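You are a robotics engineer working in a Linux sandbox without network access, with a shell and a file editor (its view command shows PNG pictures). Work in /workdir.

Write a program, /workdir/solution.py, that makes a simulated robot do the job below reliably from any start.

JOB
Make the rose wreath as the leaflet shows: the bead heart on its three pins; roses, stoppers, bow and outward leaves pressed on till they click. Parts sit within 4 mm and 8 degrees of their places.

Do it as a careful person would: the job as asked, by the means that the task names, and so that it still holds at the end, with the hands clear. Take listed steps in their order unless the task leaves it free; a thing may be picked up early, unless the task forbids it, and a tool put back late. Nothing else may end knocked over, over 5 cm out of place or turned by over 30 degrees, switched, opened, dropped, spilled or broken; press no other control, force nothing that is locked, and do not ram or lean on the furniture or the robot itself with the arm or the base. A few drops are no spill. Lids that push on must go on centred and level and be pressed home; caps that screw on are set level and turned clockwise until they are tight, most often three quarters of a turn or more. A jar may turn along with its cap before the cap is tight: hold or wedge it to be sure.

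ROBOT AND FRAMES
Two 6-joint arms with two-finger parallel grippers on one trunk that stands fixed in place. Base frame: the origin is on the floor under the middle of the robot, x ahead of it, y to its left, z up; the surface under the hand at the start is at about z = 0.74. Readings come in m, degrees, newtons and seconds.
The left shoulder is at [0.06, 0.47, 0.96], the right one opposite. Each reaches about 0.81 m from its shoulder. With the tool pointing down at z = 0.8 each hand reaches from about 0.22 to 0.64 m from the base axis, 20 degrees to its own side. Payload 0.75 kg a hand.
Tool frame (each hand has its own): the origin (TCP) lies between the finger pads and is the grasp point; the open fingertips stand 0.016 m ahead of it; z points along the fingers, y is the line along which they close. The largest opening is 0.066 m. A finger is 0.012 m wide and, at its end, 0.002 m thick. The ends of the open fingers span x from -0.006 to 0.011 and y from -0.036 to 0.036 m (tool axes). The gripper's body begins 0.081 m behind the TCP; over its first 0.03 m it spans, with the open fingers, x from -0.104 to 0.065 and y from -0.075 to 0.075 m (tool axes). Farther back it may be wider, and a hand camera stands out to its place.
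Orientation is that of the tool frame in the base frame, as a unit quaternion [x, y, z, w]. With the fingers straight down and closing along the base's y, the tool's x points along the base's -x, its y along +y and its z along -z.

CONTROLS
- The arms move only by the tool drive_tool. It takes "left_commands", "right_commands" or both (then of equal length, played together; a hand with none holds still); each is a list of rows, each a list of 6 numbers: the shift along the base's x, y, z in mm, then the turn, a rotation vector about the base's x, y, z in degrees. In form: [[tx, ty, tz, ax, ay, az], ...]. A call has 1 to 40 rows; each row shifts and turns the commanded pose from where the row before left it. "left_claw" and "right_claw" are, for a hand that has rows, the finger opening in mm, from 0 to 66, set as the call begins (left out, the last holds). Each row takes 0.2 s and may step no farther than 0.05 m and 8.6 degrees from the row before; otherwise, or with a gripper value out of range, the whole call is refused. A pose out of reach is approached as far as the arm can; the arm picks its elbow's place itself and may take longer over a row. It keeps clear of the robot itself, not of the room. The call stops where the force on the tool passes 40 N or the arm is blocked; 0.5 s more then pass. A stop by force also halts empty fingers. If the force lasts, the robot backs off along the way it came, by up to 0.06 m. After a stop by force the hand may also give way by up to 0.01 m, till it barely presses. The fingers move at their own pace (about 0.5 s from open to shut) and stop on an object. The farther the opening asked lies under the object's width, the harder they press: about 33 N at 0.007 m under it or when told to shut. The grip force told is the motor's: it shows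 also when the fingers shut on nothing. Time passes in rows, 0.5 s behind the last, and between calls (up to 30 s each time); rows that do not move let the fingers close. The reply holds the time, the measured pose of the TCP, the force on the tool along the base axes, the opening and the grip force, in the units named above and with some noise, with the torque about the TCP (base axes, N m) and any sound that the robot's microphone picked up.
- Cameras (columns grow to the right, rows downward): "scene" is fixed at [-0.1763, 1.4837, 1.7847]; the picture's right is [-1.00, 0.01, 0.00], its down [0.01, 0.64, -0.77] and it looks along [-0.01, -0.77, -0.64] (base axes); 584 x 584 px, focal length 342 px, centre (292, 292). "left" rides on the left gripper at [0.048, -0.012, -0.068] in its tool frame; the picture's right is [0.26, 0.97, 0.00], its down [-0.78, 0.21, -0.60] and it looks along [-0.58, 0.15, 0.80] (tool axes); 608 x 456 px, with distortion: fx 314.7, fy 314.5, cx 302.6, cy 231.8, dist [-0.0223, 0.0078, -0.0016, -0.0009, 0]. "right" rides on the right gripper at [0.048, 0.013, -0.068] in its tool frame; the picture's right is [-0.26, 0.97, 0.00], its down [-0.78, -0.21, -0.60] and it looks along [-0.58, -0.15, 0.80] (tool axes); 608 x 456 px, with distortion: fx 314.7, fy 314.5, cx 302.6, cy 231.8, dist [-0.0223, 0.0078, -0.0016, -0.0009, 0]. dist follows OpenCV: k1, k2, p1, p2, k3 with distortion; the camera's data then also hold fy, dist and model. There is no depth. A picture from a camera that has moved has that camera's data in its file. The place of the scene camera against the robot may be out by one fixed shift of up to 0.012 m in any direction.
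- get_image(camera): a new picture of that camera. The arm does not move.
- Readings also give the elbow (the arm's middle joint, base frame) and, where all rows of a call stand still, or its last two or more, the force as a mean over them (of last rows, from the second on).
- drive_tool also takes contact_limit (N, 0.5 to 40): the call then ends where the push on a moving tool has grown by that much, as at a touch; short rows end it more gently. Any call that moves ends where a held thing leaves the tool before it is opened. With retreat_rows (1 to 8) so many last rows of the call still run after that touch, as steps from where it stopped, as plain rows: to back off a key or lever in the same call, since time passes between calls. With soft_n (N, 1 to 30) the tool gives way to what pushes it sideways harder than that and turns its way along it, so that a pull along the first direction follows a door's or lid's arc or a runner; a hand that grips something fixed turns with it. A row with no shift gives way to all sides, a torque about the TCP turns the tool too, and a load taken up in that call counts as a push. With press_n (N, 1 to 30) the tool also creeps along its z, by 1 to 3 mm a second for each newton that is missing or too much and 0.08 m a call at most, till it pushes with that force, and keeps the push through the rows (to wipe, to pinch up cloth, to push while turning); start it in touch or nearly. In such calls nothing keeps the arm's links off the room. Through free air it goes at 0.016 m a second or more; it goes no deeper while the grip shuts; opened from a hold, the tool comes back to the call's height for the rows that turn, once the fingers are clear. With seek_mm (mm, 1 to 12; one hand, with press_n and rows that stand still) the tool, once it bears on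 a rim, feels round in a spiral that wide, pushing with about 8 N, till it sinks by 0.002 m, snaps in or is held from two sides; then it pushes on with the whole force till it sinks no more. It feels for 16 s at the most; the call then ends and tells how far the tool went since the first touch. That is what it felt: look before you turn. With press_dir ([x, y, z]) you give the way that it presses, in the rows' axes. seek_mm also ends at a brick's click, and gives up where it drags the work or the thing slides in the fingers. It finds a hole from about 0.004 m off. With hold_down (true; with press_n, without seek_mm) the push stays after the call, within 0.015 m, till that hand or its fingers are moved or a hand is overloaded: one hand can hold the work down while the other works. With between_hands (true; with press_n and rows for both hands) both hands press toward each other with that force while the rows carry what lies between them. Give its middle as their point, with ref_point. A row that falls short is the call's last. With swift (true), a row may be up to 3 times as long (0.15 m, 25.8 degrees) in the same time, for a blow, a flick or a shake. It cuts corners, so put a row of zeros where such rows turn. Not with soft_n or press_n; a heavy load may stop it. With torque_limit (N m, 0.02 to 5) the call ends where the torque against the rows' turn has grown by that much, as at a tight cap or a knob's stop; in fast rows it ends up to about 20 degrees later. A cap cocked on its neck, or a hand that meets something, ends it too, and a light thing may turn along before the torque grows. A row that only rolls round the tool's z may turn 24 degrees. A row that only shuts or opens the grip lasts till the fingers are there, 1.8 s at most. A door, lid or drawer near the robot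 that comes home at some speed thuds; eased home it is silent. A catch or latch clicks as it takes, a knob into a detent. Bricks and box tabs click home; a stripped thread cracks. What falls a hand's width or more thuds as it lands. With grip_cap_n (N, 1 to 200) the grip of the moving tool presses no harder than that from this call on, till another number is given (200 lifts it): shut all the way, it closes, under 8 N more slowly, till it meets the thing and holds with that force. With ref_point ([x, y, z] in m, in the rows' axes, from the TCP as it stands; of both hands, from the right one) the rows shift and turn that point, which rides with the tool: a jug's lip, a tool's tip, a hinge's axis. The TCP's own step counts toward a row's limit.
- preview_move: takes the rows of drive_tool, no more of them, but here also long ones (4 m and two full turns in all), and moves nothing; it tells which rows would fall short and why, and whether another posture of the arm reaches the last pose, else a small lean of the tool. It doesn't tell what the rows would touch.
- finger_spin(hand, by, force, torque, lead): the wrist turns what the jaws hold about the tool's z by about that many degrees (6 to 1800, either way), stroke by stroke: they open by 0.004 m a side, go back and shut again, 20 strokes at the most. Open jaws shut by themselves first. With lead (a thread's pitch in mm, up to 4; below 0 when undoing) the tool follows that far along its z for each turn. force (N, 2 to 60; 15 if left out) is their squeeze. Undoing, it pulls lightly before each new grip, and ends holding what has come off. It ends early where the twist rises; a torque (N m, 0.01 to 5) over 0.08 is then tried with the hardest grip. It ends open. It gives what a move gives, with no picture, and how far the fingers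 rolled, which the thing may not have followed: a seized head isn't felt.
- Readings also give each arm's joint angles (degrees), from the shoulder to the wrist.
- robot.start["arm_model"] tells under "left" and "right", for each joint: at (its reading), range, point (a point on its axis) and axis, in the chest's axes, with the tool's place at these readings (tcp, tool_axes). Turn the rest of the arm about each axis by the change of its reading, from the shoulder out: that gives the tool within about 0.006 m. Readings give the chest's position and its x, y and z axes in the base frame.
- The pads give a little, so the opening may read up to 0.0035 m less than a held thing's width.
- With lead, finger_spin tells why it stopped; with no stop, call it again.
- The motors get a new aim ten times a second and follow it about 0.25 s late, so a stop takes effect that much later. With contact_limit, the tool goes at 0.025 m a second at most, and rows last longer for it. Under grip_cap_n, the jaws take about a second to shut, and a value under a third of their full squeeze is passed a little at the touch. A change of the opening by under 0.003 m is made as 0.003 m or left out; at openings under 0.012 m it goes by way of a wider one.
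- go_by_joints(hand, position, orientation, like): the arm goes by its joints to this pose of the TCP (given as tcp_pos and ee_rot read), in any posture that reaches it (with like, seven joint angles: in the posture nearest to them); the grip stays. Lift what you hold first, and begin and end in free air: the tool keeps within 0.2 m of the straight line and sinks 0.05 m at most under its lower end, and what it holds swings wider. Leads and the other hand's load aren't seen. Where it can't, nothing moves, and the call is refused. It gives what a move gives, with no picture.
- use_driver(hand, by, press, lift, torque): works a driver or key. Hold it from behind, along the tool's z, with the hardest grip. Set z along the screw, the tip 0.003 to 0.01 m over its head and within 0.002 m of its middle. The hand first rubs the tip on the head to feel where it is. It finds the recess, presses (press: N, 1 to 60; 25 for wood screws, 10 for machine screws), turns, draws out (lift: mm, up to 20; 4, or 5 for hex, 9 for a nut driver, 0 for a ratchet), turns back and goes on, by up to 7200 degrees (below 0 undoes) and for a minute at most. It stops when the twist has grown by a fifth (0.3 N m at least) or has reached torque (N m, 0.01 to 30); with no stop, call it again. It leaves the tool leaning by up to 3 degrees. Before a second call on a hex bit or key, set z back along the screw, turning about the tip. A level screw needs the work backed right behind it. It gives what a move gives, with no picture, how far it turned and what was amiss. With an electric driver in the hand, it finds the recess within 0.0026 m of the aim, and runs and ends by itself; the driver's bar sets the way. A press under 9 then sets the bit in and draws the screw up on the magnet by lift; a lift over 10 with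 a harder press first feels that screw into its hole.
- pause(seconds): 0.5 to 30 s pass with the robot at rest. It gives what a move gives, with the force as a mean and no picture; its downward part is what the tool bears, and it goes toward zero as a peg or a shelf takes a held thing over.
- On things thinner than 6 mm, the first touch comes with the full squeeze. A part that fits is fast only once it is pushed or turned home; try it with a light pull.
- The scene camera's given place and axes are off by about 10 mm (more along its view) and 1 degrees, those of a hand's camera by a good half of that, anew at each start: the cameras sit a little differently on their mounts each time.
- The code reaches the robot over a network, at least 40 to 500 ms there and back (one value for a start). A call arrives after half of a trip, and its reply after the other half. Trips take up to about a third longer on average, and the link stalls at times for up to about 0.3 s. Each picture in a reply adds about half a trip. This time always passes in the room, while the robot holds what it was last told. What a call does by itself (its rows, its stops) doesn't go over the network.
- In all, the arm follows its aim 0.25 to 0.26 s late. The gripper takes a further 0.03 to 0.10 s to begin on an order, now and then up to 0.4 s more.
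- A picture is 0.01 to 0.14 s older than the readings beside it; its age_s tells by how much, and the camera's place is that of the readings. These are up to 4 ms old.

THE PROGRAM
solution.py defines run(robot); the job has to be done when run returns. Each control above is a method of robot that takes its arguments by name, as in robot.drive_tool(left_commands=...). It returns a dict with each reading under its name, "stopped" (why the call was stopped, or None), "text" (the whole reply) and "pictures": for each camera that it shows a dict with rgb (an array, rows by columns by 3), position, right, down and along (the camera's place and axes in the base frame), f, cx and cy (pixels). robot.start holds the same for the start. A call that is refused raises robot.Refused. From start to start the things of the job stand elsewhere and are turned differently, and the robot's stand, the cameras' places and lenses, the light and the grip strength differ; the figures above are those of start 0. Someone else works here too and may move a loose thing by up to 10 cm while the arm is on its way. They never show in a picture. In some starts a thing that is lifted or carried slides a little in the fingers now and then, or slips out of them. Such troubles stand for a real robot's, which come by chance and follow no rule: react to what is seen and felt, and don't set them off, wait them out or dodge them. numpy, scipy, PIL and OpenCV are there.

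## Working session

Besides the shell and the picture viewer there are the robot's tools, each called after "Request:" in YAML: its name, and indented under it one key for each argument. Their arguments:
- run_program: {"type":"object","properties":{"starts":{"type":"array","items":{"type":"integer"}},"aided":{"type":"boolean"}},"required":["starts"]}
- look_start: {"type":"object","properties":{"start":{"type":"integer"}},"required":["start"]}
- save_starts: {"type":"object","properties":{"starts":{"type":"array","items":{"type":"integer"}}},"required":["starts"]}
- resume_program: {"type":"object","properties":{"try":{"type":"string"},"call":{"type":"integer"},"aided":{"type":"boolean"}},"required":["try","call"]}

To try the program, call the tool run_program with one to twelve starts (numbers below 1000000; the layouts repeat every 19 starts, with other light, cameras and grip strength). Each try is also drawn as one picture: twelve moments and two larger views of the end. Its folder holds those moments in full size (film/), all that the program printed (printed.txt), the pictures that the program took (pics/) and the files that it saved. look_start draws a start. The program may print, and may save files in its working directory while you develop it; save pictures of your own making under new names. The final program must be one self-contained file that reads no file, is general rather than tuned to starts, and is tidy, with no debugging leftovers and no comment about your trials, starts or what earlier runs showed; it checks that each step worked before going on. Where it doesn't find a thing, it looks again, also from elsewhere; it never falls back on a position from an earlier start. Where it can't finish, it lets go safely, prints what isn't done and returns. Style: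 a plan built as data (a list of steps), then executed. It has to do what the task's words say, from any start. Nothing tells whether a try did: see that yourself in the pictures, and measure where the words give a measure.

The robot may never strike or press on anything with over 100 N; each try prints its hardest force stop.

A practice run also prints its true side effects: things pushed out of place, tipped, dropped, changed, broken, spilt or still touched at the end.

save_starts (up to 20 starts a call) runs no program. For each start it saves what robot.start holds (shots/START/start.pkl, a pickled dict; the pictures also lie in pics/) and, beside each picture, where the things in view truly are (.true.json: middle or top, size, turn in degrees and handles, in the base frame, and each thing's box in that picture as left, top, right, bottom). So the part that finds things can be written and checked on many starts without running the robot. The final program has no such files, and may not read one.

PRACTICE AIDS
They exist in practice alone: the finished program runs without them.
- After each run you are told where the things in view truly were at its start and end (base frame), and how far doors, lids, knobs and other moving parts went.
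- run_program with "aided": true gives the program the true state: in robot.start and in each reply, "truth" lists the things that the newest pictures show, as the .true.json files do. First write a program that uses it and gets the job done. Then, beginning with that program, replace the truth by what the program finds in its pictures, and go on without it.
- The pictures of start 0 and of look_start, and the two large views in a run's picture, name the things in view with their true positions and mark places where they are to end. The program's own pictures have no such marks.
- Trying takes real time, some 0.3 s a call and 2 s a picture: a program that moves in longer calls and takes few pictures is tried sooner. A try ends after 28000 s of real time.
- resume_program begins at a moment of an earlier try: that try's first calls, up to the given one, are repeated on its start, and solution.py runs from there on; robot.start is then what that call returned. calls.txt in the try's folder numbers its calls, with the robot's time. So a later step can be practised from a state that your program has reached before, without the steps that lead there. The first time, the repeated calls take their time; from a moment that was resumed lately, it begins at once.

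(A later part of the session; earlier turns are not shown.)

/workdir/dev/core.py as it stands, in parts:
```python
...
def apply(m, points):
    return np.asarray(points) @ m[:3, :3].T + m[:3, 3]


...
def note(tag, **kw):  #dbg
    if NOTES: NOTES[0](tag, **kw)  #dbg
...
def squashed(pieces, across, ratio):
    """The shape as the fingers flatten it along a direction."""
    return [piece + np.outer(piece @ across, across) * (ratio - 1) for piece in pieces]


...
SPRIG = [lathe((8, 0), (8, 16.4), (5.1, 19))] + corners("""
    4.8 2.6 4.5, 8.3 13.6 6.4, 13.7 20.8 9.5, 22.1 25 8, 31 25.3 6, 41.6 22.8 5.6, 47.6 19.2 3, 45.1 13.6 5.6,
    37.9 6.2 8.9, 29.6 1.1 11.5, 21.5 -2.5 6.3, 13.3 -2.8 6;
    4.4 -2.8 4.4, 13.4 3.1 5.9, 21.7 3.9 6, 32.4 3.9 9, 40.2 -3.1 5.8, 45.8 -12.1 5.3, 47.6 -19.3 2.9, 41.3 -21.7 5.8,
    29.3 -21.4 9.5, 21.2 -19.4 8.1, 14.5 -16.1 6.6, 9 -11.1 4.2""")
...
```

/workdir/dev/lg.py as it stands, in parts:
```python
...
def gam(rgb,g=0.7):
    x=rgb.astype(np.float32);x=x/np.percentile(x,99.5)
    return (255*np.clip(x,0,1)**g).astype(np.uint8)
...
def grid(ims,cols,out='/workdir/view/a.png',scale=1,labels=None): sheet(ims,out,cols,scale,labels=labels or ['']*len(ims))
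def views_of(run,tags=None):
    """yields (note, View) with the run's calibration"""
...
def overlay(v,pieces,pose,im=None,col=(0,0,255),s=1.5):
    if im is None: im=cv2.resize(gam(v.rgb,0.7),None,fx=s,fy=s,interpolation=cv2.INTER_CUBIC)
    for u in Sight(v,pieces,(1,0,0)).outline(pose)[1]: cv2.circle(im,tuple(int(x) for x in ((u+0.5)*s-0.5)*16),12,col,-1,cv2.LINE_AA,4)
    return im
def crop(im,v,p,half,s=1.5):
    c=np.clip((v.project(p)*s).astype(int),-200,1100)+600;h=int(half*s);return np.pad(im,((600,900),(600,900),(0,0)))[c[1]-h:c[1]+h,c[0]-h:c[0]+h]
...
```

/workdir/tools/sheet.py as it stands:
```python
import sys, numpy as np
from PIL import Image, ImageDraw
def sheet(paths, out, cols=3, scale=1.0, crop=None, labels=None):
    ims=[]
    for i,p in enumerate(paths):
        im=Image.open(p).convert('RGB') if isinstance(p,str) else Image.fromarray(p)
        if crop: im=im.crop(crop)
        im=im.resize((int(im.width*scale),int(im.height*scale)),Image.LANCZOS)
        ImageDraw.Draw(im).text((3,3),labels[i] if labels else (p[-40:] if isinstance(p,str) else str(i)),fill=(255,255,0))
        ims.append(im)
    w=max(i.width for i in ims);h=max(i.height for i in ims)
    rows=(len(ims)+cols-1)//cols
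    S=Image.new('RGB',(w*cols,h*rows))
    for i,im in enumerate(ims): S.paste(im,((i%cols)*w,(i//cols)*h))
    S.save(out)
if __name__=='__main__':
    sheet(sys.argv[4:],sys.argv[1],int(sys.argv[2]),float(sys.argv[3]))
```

```bash
cd /workdir; cat /tmp/a.py; python3 /tmp/a.py 020; cat dev/rec.py; cat dev/lg.py
```

```text
import re,glob,sys,numpy as np
num=lambda l:[float(x) for x in re.findall(r'-?\d+\.\d+',l)]
for f in sorted(glob.glob(f'/workdir/runs/{sys.argv[1]}*/out.txt')):
    T=open(f).read()
    for i,b in enumerate(re.split(r'\n(?=(?:red rose|cream rose|pink rose|stopper|leaf sprig|bow|bead heart) \[)',T)[1:]):
        L=b.split('\n');P=[num(l) for l in L if l.startswith('   points')]
        if P and (P[0][0]>2.2 or '[140.7, -97.9]' in L[0]):
            m=re.match(r'(\w+).* (\[.*?\]) (left|right) from (\[.*?\]) cost ([\d.]+) lean ([\d.]+)',L[0])
            H=[num(l) for l in L if l.startswith(('   held','   shut'))];R=[num(l)[3:6] for l in L if 'rot [' in l]
            print(f.split('/')[-2][9:],m[1],m[2],m[3][0],'c',m[5],'l',m[6],'err',P[0][0],'q',P[0][4],'|',' '.join(f'{np.linalg.norm(h[3:6]):.1f}q{h[6]:.2f}' for h in H),'| rot',R[0],R[-1],len(R))
38 leaf [140.7, -97.9] l c 4.37 l 8.0 err 0.62 q 0.81 | 1.1q0.49 3.2q0.87 3.6q0.85 | rot [1.2, 1.2, 0.2] [-0.1, -0.4, 0.2] 7
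40 leaf [140.7, -97.9] l c 5.55 l 22.0 err 1.57 q 0.94 | 1.8q0.87 0.9q0.87 1.5q0.88 | rot [-0.6, -0.3, 0.0] [-0.6, -0.1, 0.2] 5
40 bow [-126.0, 0.0] r c 6.46 l 0.0 err 2.49 q 0.93 | 2.2q0.80 3.0q0.72 2.9q0.66 | rot [0.7, -0.5, 0.1] [-0.6, 0.0, -0.2] 6
41 leaf [140.7, -97.9] l c 8.63 l 27.0 err 6.34 q 0.93 | 0.5q0.70 3.6q0.68 8.8q0.80 | rot [-0.5, -0.1, -0.1] [-1.0, 0.4, -0.1] 8
41 bow [-126.0, 0.0] l c 6.32 l 0.0 err 4.9 q 0.93 | 0.4q0.55 1.2q0.31 1.7q0.33 | rot [0.2, -0.0, 0.0] [-0.1, -0.1, 0.2] 4
42 leaf [140.7, -97.9] l c 5.0 l 27.0 err 1.22 q 0.9 | 2.4q0.64 0.1q0.74 0.1q0.76 | rot [-0.8, -0.1, 0.0] [-0.4, 0.6, 0.3] 4
43 leaf [140.7, -97.9] l c 7.93 l 27.0 err 6.48 q 0.94 | 1.1q0.56 3.1q0.77 2.5q0.76 | rot [0.1, -0.2, 0.0] [-0.5, -0.3, 0.5] 4
43 leaf [39.3, -150.1] r c 0.06 l 0.0 err 2.52 q 0.84 | 1.8q0.74 1.6q0.83 1.5q0.84 | rot [0.1, -0.1, 0.2] [0.4, 0.0, -0.3] 5
46 leaf [140.7, -97.9] l c 7.16 l 27.0 err 1.55 q 0.92 | 0.9q0.52 1.8q0.72 1.9q0.73 | rot [0.1, 0.2, -0.1] [-0.5, -0.6, 0.4] 15
46 leaf [39.3, -150.1] r c 0.09 l 0.0 err 2.5 q 0.86 | 1.1q0.87 3.0q0.84 3.0q0.84 | rot [-0.0, 0.2, 0.2] [-0.4, -0.1, 0.3] 10
49 leaf [140.7, -97.9] l c 7.66 l 27.0 err 2.53 q 0.91 | 0.6q0.72 2.9q0.87 2.6q0.85 | rot [0.1, 0.0, 0.0] [-0.4, -0.0, -0.1] 4
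50 leaf [140.7, -97.9] l c 8.67 l 27.0 err 2.55 q 0.94 | 1.4q0.76 3.0q0.82 2.5q0.79 | rot [-0.3, -0.2, 0.2] [-0.4, -0.4, 0.1] 3
52 leaf [140.7, -97.9] l c 9.14 l 27.0 err 4.91 q 0.94 | 2.2q0.84 4.9q0.87 5.2q0.88 | rot [0.2, 0.2, -0.2] [-0.1, -0.1, 0.5] 8
54 leaf [140.7, -97.9] r c 0.68 l 8.0 err 0.75 q 0.85 | 0.3q0.87 0.2q0.90 0.2q0.89 | rot [-0.1, -0.0, 0.1] [0.6, -0.5, -0.5] 5
55 leaf [140.7, -97.9] l c 9.75 l 27.0 err 1.36 q 0.93 | 2.4q0.76 1.1q0.83 0.9q0.85 | rot [-0.3, -0.4, -0.3] [-0.7, 0.9, 0.6] 6
import pickle, time, os
np.set_printoptions(precision=4, suppress=True, linewidth=200)
class Recorder:
    def __init__(s, robot):
        s._r = robot; s.start = robot.start; s.Refused = robot.Refused; s.log = [('start', {}, robot.start)]; s.n = 0; s.truth = None
    def __getattr__(s, name):
        f = getattr(s._r, name)
        def g(**kw):
            r = f(**kw); s.n += 1
            r2 = dict(r); r2.pop('text', None); r2['n'] = s.n
            if r.get('pictures'):
                r2['pictures'] = {c: dict(p, rgb=None) for c, p in r['pictures'].items()}
                s.truth = r.get('truth')
            else: r2.pop('truth', None)
            s.log.append((name, kw, r2)); return r
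        return g
    def note(s, tag, **kw): s.log.append(('note', dict(kw, tag=tag), {}))
    def save(s): pickle.dump(s.log, open('log.pkl', 'wb'))
def this_start(): return int(os.getcwd().split('start')[-1].split('_')[0])
real_run = run
def run(robot):
    import sys, traceback
    robot = Recorder(robot); NOTES.append(robot.note); out = sys.stdout; sys.stdout = open('out.txt', 'w', buffering=1); t0 = time.time()
    try: go(robot)
    except BaseException:
        traceback.print_exc(file=sys.stdout); print(traceback.format_exc()[-200:], file=out)
    finally:
        print('END cpu', time.process_time(), 'wall', time.time() - t0, 'calls', robot.n)
        sys.stdout.close(); sys.stdout = out; robot.save()
import sys,pickle,glob,os
sys.path.insert(0,'/workdir/dev');sys.path.insert(0,'/workdir/tools')
from core import *
from sheet import sheet
np.set_printoptions(precision=4,suppress=True,linewidth=200)
class Fake:
    def __init__(s,start): s.start=start
def load(run):
    path=glob.glob(f'/workdir/runs/{run}*/log.pkl')[0] if not os.path.exists(f'/workdir/runs/{run}/log.pkl') else f'/workdir/runs/{run}/log.pkl'
    log=pickle.load(open(path,'rb'))
    files=sorted([f for f in glob.glob(os.path.dirname(path)+'/pics/*.png') if int(os.path.basename(f).split('_')[0])>0],key=lambda f:int(os.path.basename(f).split('_')[0]))
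    for f,r in zip(files,[r for n,kw,r in log if n=='get_image']): r['file']=f
    r=Fake(log[0][2]);arms={h:Arm(r,h) for h in HANDS}
    return log,arms
def pic(reply):
    c,p=next(iter(reply['pictures'].items()));p=dict(p)
    if p['rgb'] is None: p['rgb']=np.array(Image.open(reply['file']).convert('RGB'))
    if p['rgb'].ndim<3: p['rgb']=cv2.imdecode(p['rgb'],1)
    return c,p
def gam(rgb,g=0.7):
    x=rgb.astype(np.float32);x=x/np.percentile(x,99.5)
    return (255*np.clip(x,0,1)**g).astype(np.uint8)
from PIL import Image,ImageDraw
def plot(series,title='',size=(330,220),equal=False):
    """series: list of (x,y,colour or list of colours,line)"""
    im=Image.new('RGB',size,'white');d=ImageDraw.Draw(im)
    X=np.concatenate([np.ravel(s[0]) for s in series]);Y=np.concatenate([np.ravel(s[1]) for s in series])
    x0,x1,y0,y1=X.min(),X.max()+1e-9,Y.min(),Y.max()+1e-9
    if equal:
        s=max((x1-x0)/(size[0]-50),(y1-y0)/(size[1]-35));x1=x0+s*(size[0]-50);y1=y0+s*(size[1]-35)
    f=lambda x,y:(40+(x-x0)/(x1-x0)*(size[0]-50),size[1]-18-(y-y0)/(y1-y0)*(size[1]-35))
    def ticks(a,b):
        st=10**np.floor(np.log10((b-a)/2.5));st*=max([k for k in(1,2,5) if (b-a)/(st*k)>=2.5]);return np.arange(np.ceil(a/st),np.floor(b/st)+1)*st
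    for t in ticks(x0,x1): d.line([f(t,y0),f(t,y1)],fill=(220,220,220));d.text((f(t,y0)[0]-8,size[1]-14),f'{t:.4g}',fill='black')
    for t in ticks(y0,y1): d.line([f(x0,t),f(x1,t)],fill=(220,220,220) if abs(t)>1e-12 else (120,120,120));d.text((1,f(x0,t)[1]-5),f'{t:.4g}',fill='black')
    for s in series:
        P=[f(x,y) for x,y in zip(s[0],s[1])]
        if len(s)>3 and s[3]: d.line(P,fill=s[2])
        for i,(x,y) in enumerate(P): d.ellipse([x-1.5,y-1.5,x+1.5,y+1.5],fill=s[2] if isinstance(s[2],(str,tuple)) else s[2][i])
    d.text((45,1),title,fill='black');return np.array(im)
def grid(ims,cols,out='/workdir/view/a.png',scale=1,labels=None): sheet(ims,out,cols,scale,labels=labels or ['']*len(ims))
def views_of(run,tags=None):
    """yields (note, View) with the run's calibration"""
    log,arms=load(run);out=[];form=None
    for n,kw,r in log:
        if n=='note' and kw['tag']=='calib':
            for a,e in zip(arms.values(),kw['errors']): a.set_errors(e)
            form=kw['form']
    note={}
    for n,kw,r in log:
        if n in('drive_tool','pause','go_by_joints'):
            for a in arms.values(): a.reply=r
        elif n=='note' and kw['tag'] not in('aim','calib'): note=kw
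        elif n=='get_image':
            if tags is None or note.get('tag') in tags:
                c,p=pic(r)
                if c in arms: v=View(arms[c],p);v.truth=r.get('truth');v.n=r.get('n');v.note=note;out.append(v)
            note={}
    return out,arms,form
def draw(v,pts,col=(0,255,0),im=None,s=2,g=0.7,r=1):
    if im is None: im=cv2.resize(gam(v.rgb,g),None,fx=s,fy=s,interpolation=cv2.INTER_CUBIC)
    for u in v.project(pts).reshape(-1,2): cv2.circle(im,tuple(int(x) for x in np.clip((u+0.5)*s-0.5,-1e4,1e4)*16),r*16,col,-1,cv2.LINE_AA,4)
    return im
def truth_conv(form,truth):
    c=np.array([t for t in truth if 'form' in t['name']][0]['centre'])
    return lambda t:level(*apply(form,[t['centre'][0]-c[0]+0.012,t['centre'][1]-c[1],0]),rad(t['yaw'])+yaw_of(form))
def ortho(v,M,z,half=0.04,n=200):
    g=(np.arange(n)+0.5)/n*2*half-half;X,Y=np.meshgrid(g,-g)
    return sample(v.rgb,v.project(apply(M,np.stack([X,Y,X*0+z],-1))))
def closeups(run,name):
    V,arms,form=views_of(run,('close','survey'));conv=truth_conv(form,sum([v.truth for v in V],[]));out=[]
    for v in V:
        if v.note['tag']=='close' and name in v.note['name']:
            c=[t for t in v.truth if t['name']==v.note['name'].replace('_part','')]
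            if c:
                t=min(c,key=lambda t:norm(conv(t)[:3,3]-v.note['p']));v.part=conv(t);v.t=t;v.run=run;out.append(v)
    return out
def overlay(v,pieces,pose,im=None,col=(0,0,255),s=1.5):
    if im is None: im=cv2.resize(gam(v.rgb,0.7),None,fx=s,fy=s,interpolation=cv2.INTER_CUBIC)
    for u in Sight(v,pieces,(1,0,0)).outline(pose)[1]: cv2.circle(im,tuple(int(x) for x in ((u+0.5)*s-0.5)*16),12,col,-1,cv2.LINE_AA,4)
    return im
def crop(im,v,p,half,s=1.5):
    c=np.clip((v.project(p)*s).astype(int),-200,1100)+600;h=int(half*s);return np.pad(im,((600,900),(600,900),(0,0)))[c[1]-h:c[1]+h,c[0]-h:c[0]+h]
_load=load
def load(run):
    log,arms=_load(run)
    if int(run[:3])<17:
        for h,a in arms.items():
            st=log[0][2];told=frame(Rotation.from_matrix(np.transpose(st["arm_model"][h]["tool_axes"])).as_matrix(),st[h+"_tcp_pos"])
            a.told_mount=inv(told)@camera_pose(st["pictures"][h]);a.camera_shift=np.zeros(3);a.set_errors(a.errors)
    return log,arms
```

```bash
cd /workdir; ls runs | tail -40; ls runs/020_start41; grep -n "leaf" -A22 runs/020_start41/out.txt | sed -n 1,140p | cut -c1-200
```

```text
014_start9
015_start11
016_start9
017_start11
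017_start12
017_start13
017_start14
017_start16
017_start19
017_start2
017_start8
018_start13
018_start2
018_start3
018_start4
018_start5
019_start20
019_start22
019_start23
019_start24
019_start25
019_start26
019_start28
019_start29
019_start32
019_start34
019_start36
019_start37
020_start38
020_start40
020_start41
020_start42
020_start43
020_start44
020_start46
020_start49
020_start50
020_start52
020_start54
020_start55
calls.txt
film
film.png
log.pkl
out.txt
pics
printed.txt
solution.py
5:survey {'red rose': [[294, -312], [378, -376]], 'cream rose': [[534, -184], [254, -228], [434, -142]], 'pink rose': [[516, -292], [264, -140], [638, -174], [602, -280], [344, -162], [446, -222]], 'b
6-TEST stopper 90 0 8.07
7-   inspect [1.97, -0.06] 0.84 47
8-   at [-1.59, -0.18, 0.52] 1 
9-   shut [-0.06, 0.43, -0.09] [0.01, -0.01, 0.21] 0.88 w 16.8 g 24.7 grip [-5.74, -0.14, 23.51]
10-  at [-1.47, -0.36, 3.15] [-0.14, 0.04, 0.07] q [-30.16, 46.28, 99.81, -25.28, 84.84, 161.81] lean 36.0 54.0
11-  truth [] 
12-TEST pink rose 110 0.03 4.64
13-   inspect [0.77, 0.31] 0.94 165
14-   at [-0.12, -0.94, 1.11] 1 
15-   shut [0.05, -0.42, -0.2] [-0.03, 0.02, 0.11] 0.91 w 43.3 g 25.3 grip [-17.73, -0.03, 31.51]
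16-  at [0.48, 0.64, 4.01] [0.15, -0.27, -0.42] q [16.96, 53.4, 81.58, 40.64, 102.67, -150.46] lean 42.0 68.0
17-  truth [] 
18-TEST stopper 90 0 9.16
19-   inspect [1.53, -1.1] 0.84 48
20-   at [-0.75, 1.3, -0.61] 0.6 
21-   shut [0.18, 0.32, -0.1] [-0.0, -0.01, 0.17] 0.88 w 16.8 g 25.0 grip [-6.09, -0.07, 22.33]
22-  at [-0.05, -0.81, 2.27] [-0.28, 0.1, -0.16] q [-36.66, 47.98, 95.82, -30.13, 85.33, 157.73] lean 36.0 54.0
23-  truth [] 
24-   form [-0.24, -0.15] 0.58 q 0.89 786
25-   strays pink rose [(np.float32(0.236), [342.0, -218.0]), (np.float32(0.153), [476.0, -528.0]), (np.float32(0.026), [342.0, -526.0]), (np.float32(0.023), [354.0, -548.0])]
26:survey {'red rose': [[296, -314], [380, -376]], 'cream rose': [[532, -180], [254, -228], [434, -142]], 'pink rose': [[444, -222], [516, -292], [638, -174], [600, -276], [344, -162], [342, -218, '?'
27-red rose [30.0, 27.0] right from [380.0, -376.0] cost 2.86 lean 27.0 via None call 171
28-   inspect [0.88, -0.23] 0.84 163
29-   at [-0.78, -0.86, -0.77] 1 
30-   shut [-0.08, -0.2, 0.79] [0.46, 0.71, -0.39] 0.67 w 43.5 g 25.0 grip [14.39, -0.19, 31.23]
31-   held [-0.02, -0.04, -0.04] [-0.0, -0.0, 0.01] q 0.81 0.81 78 w 43.5
32-   held [-0.02, -0.03, -0.07] [-0.0, -0.0, 0.01] q 0.79 0.79 78 w 43.5
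33-   form [-0.08, 0.24] 0.55 q 0.88 472
34-     near [0.88, 0.4, 28.21] rot [0.2, 0.1, 0.0] F [0.0, 0.8, 1.5] 
35-     in [-0.62, -1.93, 10.22] rot [-0.6, 0.2, -0.2] F [-1.6, -2.9, 1.3] 
36-     down [-1.31, -3.09, 0.88] rot [-0.8, 0.4, -0.1] F [-3.5, -6.7, 3.6] 
37-     press 4 [-1.61, -3.34, -0.45] rot [-0.9, 0.2, -0.1] F [1.0, 1.2, 7.7] snap
38-red rose [30.0, -27.0] right from [296.0, -314.0] cost 0.95 lean 16.0 via None call 196
39-   inspect [0.67, 3.0] 0.93 159
40-   at [0.53, 0.51, 1.32] 0.6 
41-   shut [0.56, -0.69, 1.33] [0.43, 0.7, -0.04] 0.78 w 43.3 g 24.9 grip [9.24, 0.05, 35.92]
42-   held [0.04, 0.03, -0.13] [0.01, 0.0, -0.02] q 0.72 0.78 79 w 43.3
43-   held [0.03, 0.07, -0.09] [0.0, 0.0, -0.02] q 0.78 0.8 79 w 43.3
44-   form [-0.54, -1.6] 0.67 q 0.9 498
45-     near [0.18, -0.31, 28.49] rot [0.1, 0.1, -0.0] F [-1.8, -2.5, 0.7] 
46-     in [1.11, 0.4, 17.19] rot [0.2, -0.1, -0.1] F [-0.5, 0.4, 3.1] 
47-     more [-0.83, -1.34, 11.72] rot [-0.2, 0.4, -0.1] F [-1.2, -0.9, 2.1] 
48-     down [-0.05, -1.22, 4.86] rot [0.0, 0.2, -0.1] F [-0.3, 0.4, 1.8] 
--
295:survey {'red rose': [], 'cream rose': [], 'pink rose': [], 'bead heart': [], 'leaf sprig': [[288, 195], [641, 530], [553, 430], [334, 408]], 'bow': [[289, -26]], 'stopper': [[252, 262], [654, 336]
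296-stopper [123.0, 0.0] left from [252.0, 262.0] cost 5.15 lean 10.0 via None call 736
297-   inspect [1.55, 1.28] 0.72 46
298-   at [-0.32, 0.42, 0.72] 1 
299-stopper: the fingers did not close on the stopper
300-TROUBLE the fingers did not close on the stopper call 744 [(None, '', 0.0214, [0.256, 0.261, 0.764])]
301-   form [0.24, 0.21] 1.34 q 0.87 714
302-   strays stopper [(np.float32(0.27), [240.0, 212.0]), (np.float32(0.263), [254.0, 266.0]), (np.float32(0.201), [548.0, -606.0]), (np.float32(0.16), [328.0, -524.0]), (np.float32(0.155), [386.0, -
303:survey {'red rose': [], 'cream rose': [], 'pink rose': [], 'bead heart': [], 'leaf sprig': [[641, 529], [553, 431], [334, 408], [289, 196]], 'bow': [[289, -25]], 'stopper': [[656, 338], [254, 264,
304-stopper [123.0, 0.0] left from [656.0, 338.0] cost 11.67 lean 10.0 via None call 773
305-   inspect [-0.68, -1.71] 0.85 52
306-   at [0.52, 0.48, 1.01] 1 
307-   shut [0.52, -0.81, -0.12] [0.03, 0.03, -0.17] 0.83 w 16.6 g 25.3 grip [-0.37, 0.17, 23.98]
308-   held [0.0, -0.07, 0.87] [0.0, 0.0, 0.0] q 0.59 0.58 33 w 16.6
309-   held [0.08, -0.04, -0.64] [0.0, -0.0, 0.0] q 0.88 0.88 33 w 16.6
310-   form [-0.34, -0.08] 1.41 q 0.79 568
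311-     near [1.15, -1.53, 24.67] rot [-0.2, -0.4, -0.0] F [-1.4, 1.2, 1.2] 
312-     in [-0.01, 0.35, 7.45] rot [0.4, 0.1, -0.1] F [-2.9, 2.5, 1.0] 
313-     down [0.14, 0.11, 2.25] rot [0.5, 0.2, -0.1] F [-2.5, 2.4, 2.8] 
314-     press 4 [0.71, -0.38, 1.96] rot [0.0, -0.0, -0.1] F [1.6, -1.7, 9.4] 
315-     press 8 [0.22, -0.05, 1.1] rot [-0.2, 0.4, 0.1] F [2.4, -1.6, 10.2] snap
316-EXAMINE stopper [254.0, 264.0] 3 tilt 90.0 score 0.9 call 809
317-   righting 7.17 [np.float64(30.0), np.float64(30.0)] [[259.0, 258.0], [276.0, -129.0]]
318-   at [0.57, -0.13, 0.74] 1 
319-stopper: the fingers did not close on the stopper
320-TROUBLE the fingers did not close on the stopper call 815 [(None, 'snap', 0.0212, [0.259, 0.258, 0.76])]
321-   form [-0.11, 0.73] 1.62 q 0.88 593
322-   strays stopper [(np.float32(0.282), [240.0, 212.0]), (np.float32(0.257), [256.0, 268.0]), (np.float32(0.189), [546.0, -608.0]), (np.float32(0.151), [328.0, -524.0]), (np.float32(0.0), [456.0, -
323:survey {'red rose': [], 'cream rose': [], 'pink rose': [], 'bead heart': [], 'leaf sprig': [[641, 529], [553, 430], [334, 408], [288, 195]], 'bow': [[289, -26]], 'stopper': [[240, 212, '?'], [256,
324-EXAMINE stopper [240.0, 212.0] 3 tilt 90.0 score 0.86 call 853
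325-   righting 15.19 [np.float64(0.0), np.float64(0.0)] [[238.0, 208.0], [276.0, 158.0]]
326-   at [-0.06, 1.32, 1.57] 0.6 
327-EXAMINE stopper [276.54, 159.45] 3 tilt 90.0 score 0.9 call 877
328-   righting 4.42 [np.float64(36.0), np.float64(54.0)] [[275.0, 152.0], [317.0, -204.0]]
329-   at [0.01, 0.6, 0.56] 0.6 
330-EXAMINE stopper [310.27, -204.38] 3 tilt 90.0 score 0.7 call 901
331-   righting 5.87 [np.float64(0.0), np.float64(0.0)] [[306.0, -200.0], [379.0, -204.0]]
332-   at [-0.18, -0.44, -0.44] 1 
333-stopper: the fingers did not close on the stopper
334-TROUBLE the fingers did not close on the stopper call 907 [(None, 'snap', 0.0214, [0.305, -0.201, 0.76])]
335-   form [-0.02, -0.29] 1.7 q 0.88 800
336-   strays stopper [(np.float32(0.265), [256.0, 268.0]), (np.float32(0.261), [308.0, -204.0]), (np.float32(0.201), [546.0, -606.0]), (np.float32(0.163), [328.0, -524.0]), (np.float32(0.157), [386.0
337:survey {'red rose': [], 'cream rose': [], 'pink rose': [], 'bead heart': [], 'leaf sprig': [[288, 194], [641, 529], [334, 408], [553, 430]], 'bow': [[289, -26]], 'stopper': [[308, -204, '?'], [256
338-EXAMINE stopper [308.0, -204.0] 3 tilt 90.0 score 0.64 call 946
339-   righting 5.36 [np.float64(42.0), np.float64(48.0)] [[305.0, -199.0], [286.0, -214.0]]
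340-   at [0.41, -1.29, 0.13] 1 
341-EXAMINE stopper [279.24, -218.42] 3 tilt 180.0 score 1.45 call 967
342-   righting 3.88 [np.float64(54.0), np.float64(46.0)] [[288.0, -224.0], [285.0, -215.0]]
343-   at [-1.06, -0.56, -0.09] 1 
344-EXAMINE stopper [277.5, -218.88] 3 tilt 90.0 score 0.87 call 988
345-   righting 5.94 [np.float64(0.0), np.float64(0.0)] [[271.0, -214.0], [331.0, -220.0]]
346-   at [0.8, 0.51, 0.72] 0.6 
347-stopper: the fingers did not close on the stopper
348-TROUBLE the fingers did not close on the stopper call 995 [(None, 'snap', 0.0212, [0.272, -0.213, 0.763])]
349-   form [0.2, 0.23] 1.62 q 0.89 693
350-   strays stopper [(np.float32(0.264), [278.0, -226.0]), (np.float32(0.261), [256.0, 268.0]), (np.float32(0.201), [546.0, -606.0]), (np.float32(0.159), [386.0, -568.0]), (np.float32(0.155), [328.0
351:survey {'red rose': [], 'cream rose': [], 'pink rose': [], 'bead heart': [], 'leaf sprig': [[641, 530], [288, 194], [553, 430], [334, 408]], 'bow': [[289, -26]], 'stopper': [[278, -226, '?'], [256
352-EXAMINE stopper [278.0, -226.0] 3 tilt 90.0 score 0.91 call 1033
353-   righting 5.87 [np.float64(0.0), np.float64(0.0)] [[279.0, -225.0], [374.0, -204.0]]
354-   at [-1.37, -1.03, -0.5] 1 
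355-EXAMINE stopper [375.67, -204.27] 3 tilt 90.0 score 0.92 call 1054
356-   righting 1.68 [np.float64(42.0), np.float64(48.0)] [[380.0, -196.0], [286.0, -214.0]]
357-   at [0.31, -0.85, 1.47] 1 
358-EXAMINE stopper [279.14, -218.5] 3 tilt 0.0 score 0.58 call 1077
359-stopper [-46.0, 85.0] right from [277.14, -220.5] cost 5.32 lean 0.0 via [228.0, 4.0] call 1077
360-   inspect [-0.41, 0.23] 0.89 43
361-   at [0.74, 0.94, 1.31] 0.6 
362-   shut [-0.1, -0.28, -0.01] [0.0, 0.0, 0.07] 0.92 w 16.8 g 25.0 grip [3.71, -0.0, 25.66]
363-   held [-0.01, -0.01, -0.2] [-0.0, 0.0, -0.0] q 0.92 0.92 32 w 16.8
364-   set [0.03, -0.61, -1.37]
365-stopper [-46.0, 85.0] left from [228.03, 3.39] cost 0.37 lean 0.0 via None call 1094
366-   inspect [0.26, -0.63] 0.89 53
367-   at [-0.11, 0.91, 0.72] 1 
368-   shut [-0.31, -0.31, -0.03] [-0.0, 0.0, -0.33] 0.9 w 16.8 g 25.1 grip [3.48, 0.3, 23.9]
369-   held [0.03, -0.06, 0.27] [0.0, -0.0, 0.0] q 0.56 0.56 38 w 16.8
370-   held [0.05, -0.03, -0.01] [0.0, -0.0, 0.0] q 0.86 0.86 39 w 16.8
371-   form [-0.39, 0.19] 1.56 q 0.86 646
372-     near [-1.09, 2.08, 18.88] rot [0.2, 0.5, -0.1] F [-0.9, 1.6, 0.8] 
373-     in [-0.26, 0.9, 6.73] rot [0.2, 0.5, -0.1] F [-0.5, 2.0, 1.6] 
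--
402:survey {'red rose': [], 'cream rose': [], 'pink rose': [], 'bead heart': [], 'leaf sprig': [[641, 529], [553, 430], [289, 195], [334, 408]], 'bow': [[289, -25]], 'stopper': [[370, -200, '?']]} [0.
403-EXAMINE stopper [370.0, -200.0] 3 tilt 90.0 score 0.77 call 1307
404-   righting 2.6 [np.float64(36.0), np.float64(54.0)] [[369.0, -190.0], [317.0, -204.0]]
405-   at [0.14, -0.14, 1.68] 1 
406-EXAMINE stopper [311.97, -203.19] 3 tilt 90.0 score 0.86 call 1328
407-   righting 1.46 [np.float64(42.0), np.float64(48.0)] [[313.0, -192.0], [286.0, -214.0]]
408-   at [-0.23, 0.23, 1.43] 1 
409-EXAMINE stopper [278.08, -217.23] 3 tilt 0.0 score 0.58 call 1349
410-stopper [-46.0, -85.0] right from [276.08, -219.23] cost 0.4 lean 0.0 via None call 1349
411-   inspect [-0.2, 0.36] 0.9 43
412-   at [0.15, -0.67, -0.57] 1 
413-   shut [-0.18, -0.1, -0.03] [0.01, -0.0, 0.19] 0.91 w 16.8 g 25.1 grip [2.22, -0.14, 23.0]
414-   held [-0.02, -0.02, 0.76] [-0.0, 0.0, -0.0] q 0.54 0.61 30 w 16.8
415-   held [0.05, 0.04, -0.15] [-0.0, -0.0, 0.0] q 0.73 0.75 31 w 16.8
416-   form [-0.01, -0.15] 1.75 q 0.84 611
```

```bash
cd /workdir; for s in 41 43 52; do echo == $s; grep -A16 "^leaf sprig \[140.7, -97.9\]" runs/020_start$s/out.txt | cut -c1-170 | grep -v "press" ; done
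```

```text
== 41
leaf sprig [140.7, -97.9] left from [641.19, 529.39] cost 8.63 lean 27.0 via None call 1400
   inspect [0.28, 0.38] 0.92 96
   at [-0.14, 0.25, 0.87] 1 
   shut [-0.37, 1.66, -0.01] [-0.08, -0.01, -0.51] 0.7 w 10.9 g 24.8 grip [7.42, 0.36, 20.9]
   held [-0.01, -0.3, 1.09] [-1.67, -0.01, -3.23] q 0.68 0.81 26 w 10.9
   held [-0.03, -0.3, 1.17] [-4.04, -0.02, -7.81] q 0.8 0.86 26 w 10.9
   form [0.24, 0.02] 1.59 q 0.84 129
     near [-0.27, -0.19, 21.69] rot [-0.5, -0.1, -0.1] F [-1.2, 0.4, 1.4] 
     in [0.62, -0.83, 12.13] rot [-1.0, -0.3, -0.1] F [-1.3, 1.4, 5.5] 
     more [-1.28, 0.61, 5.49] rot [-0.7, 0.2, -0.1] F [1.1, -1.5, 2.2] 
     down [-0.93, 0.55, 3.88] rot [-0.9, 0.3, -0.0] F [-2.1, 1.9, 3.9] 
   form [-3.11, 0.64] 1.6 q 0.73 24
   points 6.34 [1.36, -1.03, 0.36] q 0.93 91
== 43
leaf sprig [140.7, -97.9] left from [565.75, 334.93] cost 7.93 lean 27.0 via None call 578
   inspect [-0.79, 0.72] 0.92 92
   at [-0.93, -0.4, 0.0] 0.6 
   shut [-0.32, 1.68, 0.04] [0.0, -0.0, 1.07] 0.56 w 10.7 g 32.7 grip [6.39, 0.74, 21.03]
   held [-0.02, -0.62, 0.12] [-1.39, -0.02, -2.76] q 0.77 0.77 25 w 10.7
   held [-0.02, -0.63, 0.13] [-1.14, -0.02, -2.27] q 0.76 0.75 25 w 10.7
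   form [2.32, 0.95] -0.44 q 0.86 128
     near [-0.75, 1.21, 20.93] rot [0.1, -0.2, 0.0] F [-1.6, 1.6, 1.1] 
     in [-0.67, 0.55, 6.74] rot [-0.1, -0.3, 0.2] F [-3.0, 2.8, 2.1] 
     down [-0.01, 0.42, 1.98] rot [-0.4, -0.4, 0.4] F [1.0, -1.2, 2.8] 
   form [-2.15, 1.29] -0.46 q 0.75 23
   points 6.48 [1.84, -0.54, 0.32] q 0.94 81
leaf sprig [39.3, 150.1] left from [220.49, 327.04] cost 0.16 lean 8.0 via None call 607
   inspect [0.24, 0.41] 0.94 123
   at [-0.41, 0.97, 0.1] 1 
   shut [0.26, 0.31, 0.42] [-0.12, -0.24, -2.24] 0.8 w 10.7 g 33.0 grip [5.08, 0.27, 20.7]
== 52
leaf sprig [140.7, -97.9] left from [543.57, 429.16] cost 9.14 lean 27.0 via None call 600
   inspect [0.5, -0.9] 0.94 97
   at [-0.11, -1.46, 0.38] 0.6 
   shut [0.28, -0.64, 0.01] [0.0, 0.01, 2.15] 0.84 w 10.5 g 32.8 grip [9.12, -0.06, 20.39]
   held [0.04, -0.02, 0.09] [-2.19, 0.03, -4.4] q 0.87 0.89 27 w 10.5
   held [0.03, 0.0, -0.04] [-2.32, 0.04, -4.66] q 0.88 0.88 25 w 10.5
   form [-1.1, -0.28] 0.17 q 0.86 127
     near [-0.12, -0.4, 21.31] rot [0.2, 0.2, -0.2] F [-5.6, 6.5, 0.9] 
     in [1.89, -2.28, 14.38] rot [-0.4, -0.4, -0.0] F [-2.4, 2.6, 3.1] 
     more [0.68, -1.11, 11.79] rot [-0.2, 0.1, 0.3] F [-0.4, 0.4, 4.2] 
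     near [0.55, -1.21, 18.2] rot [0.2, 0.0, -0.2] F [2.1, -3.4, -1.7] 
     in [1.16, -0.72, 13.37] rot [0.0, -0.1, 0.1] F [-0.5, 0.1, 1.0] 
     more [-0.37, 0.26, 9.78] rot [0.2, 0.2, 0.3] F [0.9, -0.8, 2.0] 
     down [0.54, -0.25, 5.66] rot [-0.2, -0.1, 0.5] F [0.9, -1.4, 1.2] 
   form [-1.48, 1.31] 0.14 q 0.73 23
   points 4.91 [1.64, -0.8, 0.29] q 0.94 87
```

```bash
cd /workdir; cat src/c_view.py src/b_arm.py
```

```text
# ---------------------------------------------------------------- pictures

# One finger in the tool's frame, y counted from its inner face.
FINGER = np.vstack([box((-3, 8), (0, 2.8), (16.8,)), box((-25, 22), (5, 27), (-50,)), box((-25, 22), (5, 27), (-60,))])


def camera_pose(picture):
    axes = np.transpose([picture["right"], picture["down"], picture["along"]])
    return frame(Rotation.from_matrix(axes).as_matrix(), picture["position"])


def tints(rgb):
    """How much warmer than grey a colour is, and how much greener, whatever its brightness."""
    r, g, b = np.moveaxis(np.log(rgb + 6.0), -1, 0)
    return r - b, g - (r + b) / 2


def mat_colour(rgb):
    """The colour of the work mat: the bluest of the well-lit surfaces."""
    colours = blur(rgb.astype(np.float32), 2)[::4, ::4].reshape(-1, 3)
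    warm, green = tints(colours)
    own = colours.mean(1) > 0.45 * np.percentile(colours.mean(1), 95)
    own &= warm < np.percentile(warm[own], 3) + 0.16
    own &= green < np.percentile(green[own], 10) + 0.05
    return np.median(colours[own], 0)


class View:
    """A picture of a hand camera, with the arm's joints as it was taken. The mat is grey (120) in it."""

    def __init__(self, arm, picture):
        self.arm, self.raw = arm, picture["rgb"]
        self.joints = arm.inverse(shifted(camera_pose(picture), -arm.camera_shift) @ inv(arm.told_mount))
        self.opening = arm.read("grip_width")
        self.focal = np.array([picture["f"], picture["fy"]])
        self.centre = np.array([picture["cx"], picture["cy"]]) - 0.5
        self.dist = np.array(picture["dist"][:4])
        self.refresh()
        fingers = [(FINGER + (0, self.opening / 2, 0)) * (1, side, 1) for side in (1, -1)]
        self.fingers = cv2.dilate(self.cover(fingers, self.tool), disc(9))
        self.hidden = self.fingers

    def hide(self, mask):
        self.hidden = self.hidden | mask

    def refresh(self):
        self.tool = self.arm.pose_at(self.joints)
        self.camera = self.tool @ self.arm.mount

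    @property
    def rgb(self):
        return self.raw * (120 / self.arm.mat_colour).astype(np.float32)

    def project(self, points, camera=None):
        camera = self.camera if camera is None else camera
        p = (np.asarray(points) - camera[:3, 3]) @ camera[:3, :3]
        x, y = (np.clip(p[..., i] / np.maximum(p[..., 2], 1e-3), -9, 9) for i in (0, 1))
        k1, k2, p1, p2 = self.dist
        r2 = np.minimum(x * x + y * y, 4)
        k = 1 + k1 * r2 + k2 * r2 * r2
        bent = [x * k + 2 * p1 * x * y + p2 * (r2 + 2 * x * x), y * k + p1 * (r2 + 2 * y * y) + 2 * p2 * x * y]
        return np.stack(bent, -1) * self.focal + self.centre

    def rays(self, pixels):
        flat = (np.reshape(pixels, (-1, 1, 2)) - self.centre) / self.focal
        flat = cv2.undistortPoints(flat, np.eye(3), self.dist).reshape(-1, 2)
        return np.c_[flat, np.ones(len(flat))] @ self.camera[:3, :3].T

    def on_plane(self, pixels, z):
        d = self.rays(pixels)
        return self.camera[:3, 3] + d * ((z - self.camera[2, 3]) / np.minimum(d[:, 2], -1e-3))[:, None]

    def inside(self, pixels, border=3):
        size = np.array(self.raw.shape[1::-1])
        return ((pixels > border) & (pixels < size - 1 - border)).all(-1)

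    def cover(self, pieces, pose):
        """Mask of the pixels that these convex pieces cover."""
        mask = np.zeros(self.raw.shape[:2], np.uint8)
        for piece in pieces:
            corners = hull(self.project(apply(pose, piece)))
            cv2.fillConvexPoly(mask, np.round(corners * 16).astype(np.int32), 1, shift=4)
        return mask

    def tinted(self, warm, green):
        """Mask of the pixels whose tints lie in these ranges."""
        smooth = blur(self.rgb, 0.9)
        w, g = tints(smooth)
        return np.float32((warm[0] < w) & (w < warm[1]) & (green[0] < g) & (g < green[1]) & (smooth.max(2) > 38))


def sample(image, pixels):
    pixels = np.asarray(pixels, np.float32)
    if not pixels.size:
        return np.zeros(pixels.shape[:-1] + image.shape[2:], image.dtype)
    grid = pixels.reshape(len(pixels), -1, 2)
    values = cv2.remap(image, grid[..., 0], grid[..., 1], cv2.INTER_LINEAR, borderMode=cv2.BORDER_REPLICATE)
    return values.reshape(pixels.shape[:-1] + image.shape[2:])


def disc(size):
    return cv2.getStructuringElement(cv2.MORPH_ELLIPSE, (size, size))


def blur(image, sigma):
    return cv2.GaussianBlur(image, (0, 0), sigma)


def hull(pixels):
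    return cv2.convexHull(np.asarray(pixels, np.float32))[:, 0]


# ---------------------------------------------------------------- arms

class Arm:
    """One arm: its kinematics, their calibration, and motion that allows for soft joints with friction.

    Joint vectors q are the motors' readings: pan, shoulder, elbow, roll, pitch, spin.
    Poses are true ones unless a name says otherwise."""

    UPPER, CRANK, FORE, HAND = np.hypot(0.3, 0.05955), np.arctan2(0.05955, 0.3), 0.3, 0.1997
    LOW, HIGH = rad([-170, -100, 22, -120, 7, -174]), rad([170, 70, 172, 120, 124, 174])
    PLAY = rad([0.21, 0.62, 0.42, 0.08, 0.04, 0.22])
    STIFFNESS = np.array([43, 265, 227, 10.4, 37, 10.4])
    LENS = {"left": (0.0475, -0.0126, -0.0678), "right": (0.0475, 0.0126, -0.0678)}

    def __init__(self, robot, side):
        self.robot, self.side, self.reply = robot, side, robot.start
        model = robot.start["arm_model"][side]
        self.shoulder = np.array(robot.start["chest position"]) + model["point"][1]
        told = frame(Rotation.from_matrix(np.transpose(model["tool_axes"])).as_matrix(), robot.start[side + "_tcp_pos"])
        camera = camera_pose(robot.start["pictures"][side])
        self.told_mount = frame(told[:3, :3].T @ camera[:3, :3], self.LENS[side])
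        self.camera_shift = (camera - told @ self.told_mount)[:3, 3]
        self.mat_colour = mat_colour(robot.start["pictures"][side]["rgb"])
        self.play, self.sent, self.sounds = np.zeros(6), self.joints, ""
        self.set_errors(np.zeros(18))

    def set_errors(self, errors):
        """Camera mount (6), joint zeros (6) and the place of the arm's foot (6)."""
        self.errors = errors
        self.mount = twist(np.r_[errors[:3], 0, 0, 0]) @ self.told_mount @ twist(np.r_[0, 0, 0, errors[3:6]])
        self.zeros = errors[6:12]
        self.foot = frame(pos=self.shoulder) @ twist(errors[12:]) @ frame(pos=-self.shoulder)

    def forward(self, q):
        """The pose that the motors tell at these joint angles."""
        upper = rot_z(q[..., 0]) @ rot_y(q[..., 1])
        fore = upper @ rot_y(q[..., 2])
        tool = fore @ rot_z(q[..., 3]) @ rot_y(q[..., 4]) @ rot_z(q[..., 5])
        reach = upper @ [np.sin(self.CRANK), 0, np.cos(self.CRANK)] * self.UPPER + fore[..., 2] * self.FORE
        return frame(tool, self.shoulder + reach + tool[..., 2] * self.HAND)

    def inverse(self, m, least_bend=0.0):
        """Joint angles for a told pose or an array of them. Poses too far off are drawn in toward the shoulder."""
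        x, y, z = np.moveaxis(m[..., :3, 3] - m[..., :3, 2] * self.HAND - self.shoulder, -1, 0)
        cosine = (x * x + y * y + z * z - self.UPPER ** 2 - self.FORE ** 2) / (2 * self.UPPER * self.FORE)
        bend = np.arccos(np.clip(cosine, -1, np.cos(least_bend)))
        pan = np.arctan2(y, x)
        slope = np.arctan2(np.hypot(x, y), z)
        slope = slope + np.arctan2(self.UPPER * np.sin(bend), self.FORE + self.UPPER * np.cos(bend))
        along = np.stack([np.cos(pan) * np.sin(slope), np.sin(pan) * np.sin(slope), np.cos(slope)], -1)
        across = np.stack([-np.sin(pan), np.cos(pan), 0 * pan], -1)
        r = np.stack([np.cross(across, along), across, along], -2) @ m[..., :3, :3]
        return np.stack([pan, slope - bend - self.CRANK, bend + self.CRANK, np.arctan2(r[..., 1, 2], r[..., 0, 2]),
                         np.arccos(np.clip(r[..., 2, 2], -1, 1)), np.arctan2(r[..., 2, 1], -r[..., 2, 0])], -1)

    def pose_at(self, q):
        return self.foot @ self.forward(q + self.zeros)

    def joints_for(self, m):
        return self.inverse(inv(self.foot) @ m, self.LOW[2] - self.CRANK - 0.001) - self.zeros

    def eased(self, m, bend=36):
        """The pose, drawn in as far as it takes to keep the elbow bent by so many degrees."""
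        return self.foot @ self.forward(self.inverse(inv(self.foot) @ m, rad(bend)))

    def margin(self, m):
        """How far the joints stay from their limits at this pose, in radians."""
        q = self.inverse(inv(self.foot) @ m) - self.zeros
        return np.minimum(q - self.LOW, self.HIGH - q).min(-1)

    def jacobian(self, q, point):
        """How a point that rides with the tool moves, and how the tool turns, with each joint."""
        here = self.pose_at(q)
        steps = [self.pose_at(q + d) for d in np.eye(6) * 1e-5]
        return np.array([np.r_[apply(m, point) - apply(here, point), turn_between(here, m)] for m in steps]).T / 1e-5

    def bearing(self, pos):
        return np.arctan2(pos[1] - self.shoulder[1], pos[0] - self.shoulder[0])

    def read(self, name):
        return self.reply[f"{self.side}_{name}"]

    @property
    def joints(self):
        return self.inverse(frame(Rotation.from_quat(self.read("ee_rot")).as_matrix(), self.read("tcp_pos")))

    @property
    def pose(self):
        return self.pose_at(self.joints)

    def settle(self):
        """Wait till the readings stand still: a picture taken any sooner does not match them."""
        for _ in range(5):
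            before = self.read("tcp_pos")
            self.send([], rest=1)
            if norm(np.subtract(self.read("tcp_pos"), before)) < 0.0004:
                break

    def look(self):
        self.settle()
        return View(self, self.robot.get_image(camera=self.side)["pictures"][self.side])

    def send(self, commands, rest=2, claw=None):
        """Command these joint angles row by row. Returns why the call was stopped, if it was."""
        rows, last = [], self.sent
        for q in commands:
            a, b = self.forward(last), self.forward(q)
            n = max(distance(a, b) / 0.045, norm(turn_between(a, b)) / rad(8), abs(q - last).max() / rad(12))
            poses = self.forward(np.linspace(last, q, int(n) + 2))
            for a, b in zip(poses, poses[1:]):
                rows.append(np.r_[(b - a)[:3, 3] * 1000, np.degrees(turn_between(a, b))].tolist())
            last = q
        rows += [[0.0] * 6] * rest
        self.sent = last
        options = {} if claw is None else {self.side + "_claw": float(min(claw, 0.066) * 1000)}
        for first in range(0, len(rows), 40):
            try:
                self.reply = self.robot.drive_tool(**{self.side + "_commands": rows[first:first + 40]}, **options)
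            except self.robot.Refused as refusal:
                self.sent = self.joints
                raise Trouble(f"a move was refused: {refusal}") from refusal
            self.sounds += str(self.reply.get("heard") or "")
            if self.reply["stopped"]:
                self.sent, self.play = self.joints, np.zeros(6)
                break
        return self.reply["stopped"]

    def follow(self, path, trust=1.0, **options):
        """Go through these joint angles, each joint led by its friction's play.

        Trust is how far the joints' readings tell where the last command lies: not at all while the tool presses."""
        at, commands = self.joints, []
        self.sent = self.sent + trust * (at + self.play - self.sent)
        for q in path:
            moves = abs(q - at) > rad(0.04)
            self.play, at = np.where(moves, np.sign(q - at) * self.PLAY, self.play), np.where(moves, q, at)
            commands.append(at + self.play)
        return self.send(commands, **options)

    def line(self, start, end, step):
        """Joint angles along a straight line between two poses."""
        q0, q1 = self.joints_for(start), self.joints_for(end)
        n = int(max(distance(start, end) / step, abs(q1 - q0).max() / rad(7))) + 1
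        poses = self.pose_at(np.linspace(q0, q1, n + 1))
        poses[:, :3, 3] = np.linspace(start[:3, 3], end[:3, 3], n + 1)
        return list(self.joints_for(poses[1:]))

    def glide(self, pose, step=0.02, **options):
        return self.follow(self.line(self.pose, pose, step), **options)

    def steer(self, pose, point):
        """Joint angles that bring a point of the tool to where it is in this pose, with elbow and roll left alone."""
        q, used = self.joints, [0, 1, 4, 5]
        for _ in range(2):
            here = self.pose_at(q)
            miss = np.r_[apply(pose, point) - apply(here, point), turn_between(here, pose)[2]]
            q[used] += np.linalg.solve(self.jacobian(q, point)[np.ix_([0, 1, 2, 5], used)], miss)
        return q

    def nudge(self, pose, point, **options):
        q = self.steer(pose, point)
        rows = int(norm(apply(pose, point) - apply(self.pose, point)) / 0.005) + 1
        return self.follow(np.linspace(self.joints, q, rows + 1)[1:], **options)

    def relax(self):
        """Take the command back to where the joints stand."""
        self.send([self.joints], rest=1)
        self.play = np.zeros(6)

    def load(self, point, force):
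        """How far the commands have to lead the joints for this point of the tool to push down with a force."""
        return -force * self.jacobian(self.joints, point)[2] / self.STIFFNESS
```

```bash
mkdir -p /workdir/view; cd /workdir; cat > /tmp/b.py <<'E'
import sys; sys.path.insert(0,'/workdir/dev')
from lg import *
ims=[];labels=[]
for run in ['020_start41','020_start43','020_start52']:
    V,arms,form=views_of(run,('shut','carried','left'))
    idx=[i for i,v in enumerate(V) if v.note['tag']=='left' and v.note['kind']=='leaf sprig' and abs(v.note['slot'][1,3]+0.0979)<0.002][0]
    vs=V[idx-3:idx+1]
    T=[t for t in (vs[-1].truth or []) if 'leaf' in t['name']]
    print(run,[v.note['tag'] for v in vs],T)
    for v in vs:
        im=cv2.resize(gam(v.rgb,0.7),None,fx=1.5,fy=1.5,interpolation=cv2.INTER_CUBIC)
        if v.note['tag']=='carried':
            g=v.note['grip'];ratio=(v.opening+0.0009)/0.016
            im=overlay(v,squashed(SPRIG,g[1,:3],ratio),v.tool@g,im)
        ims.append(crop(im,v,apply(v.tool,(0,0,0.02)),130));labels.append(run[-2:]+v.note['tag'])
grid(ims,4,labels=labels)
E
python3 /tmp/b.py
```

```text
020_start41 ['shut', 'carried', 'carried', 'left'] []
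020_start43 ['shut', 'carried', 'carried', 'left'] []
020_start52 ['shut', 'carried', 'carried', 'left'] []
```

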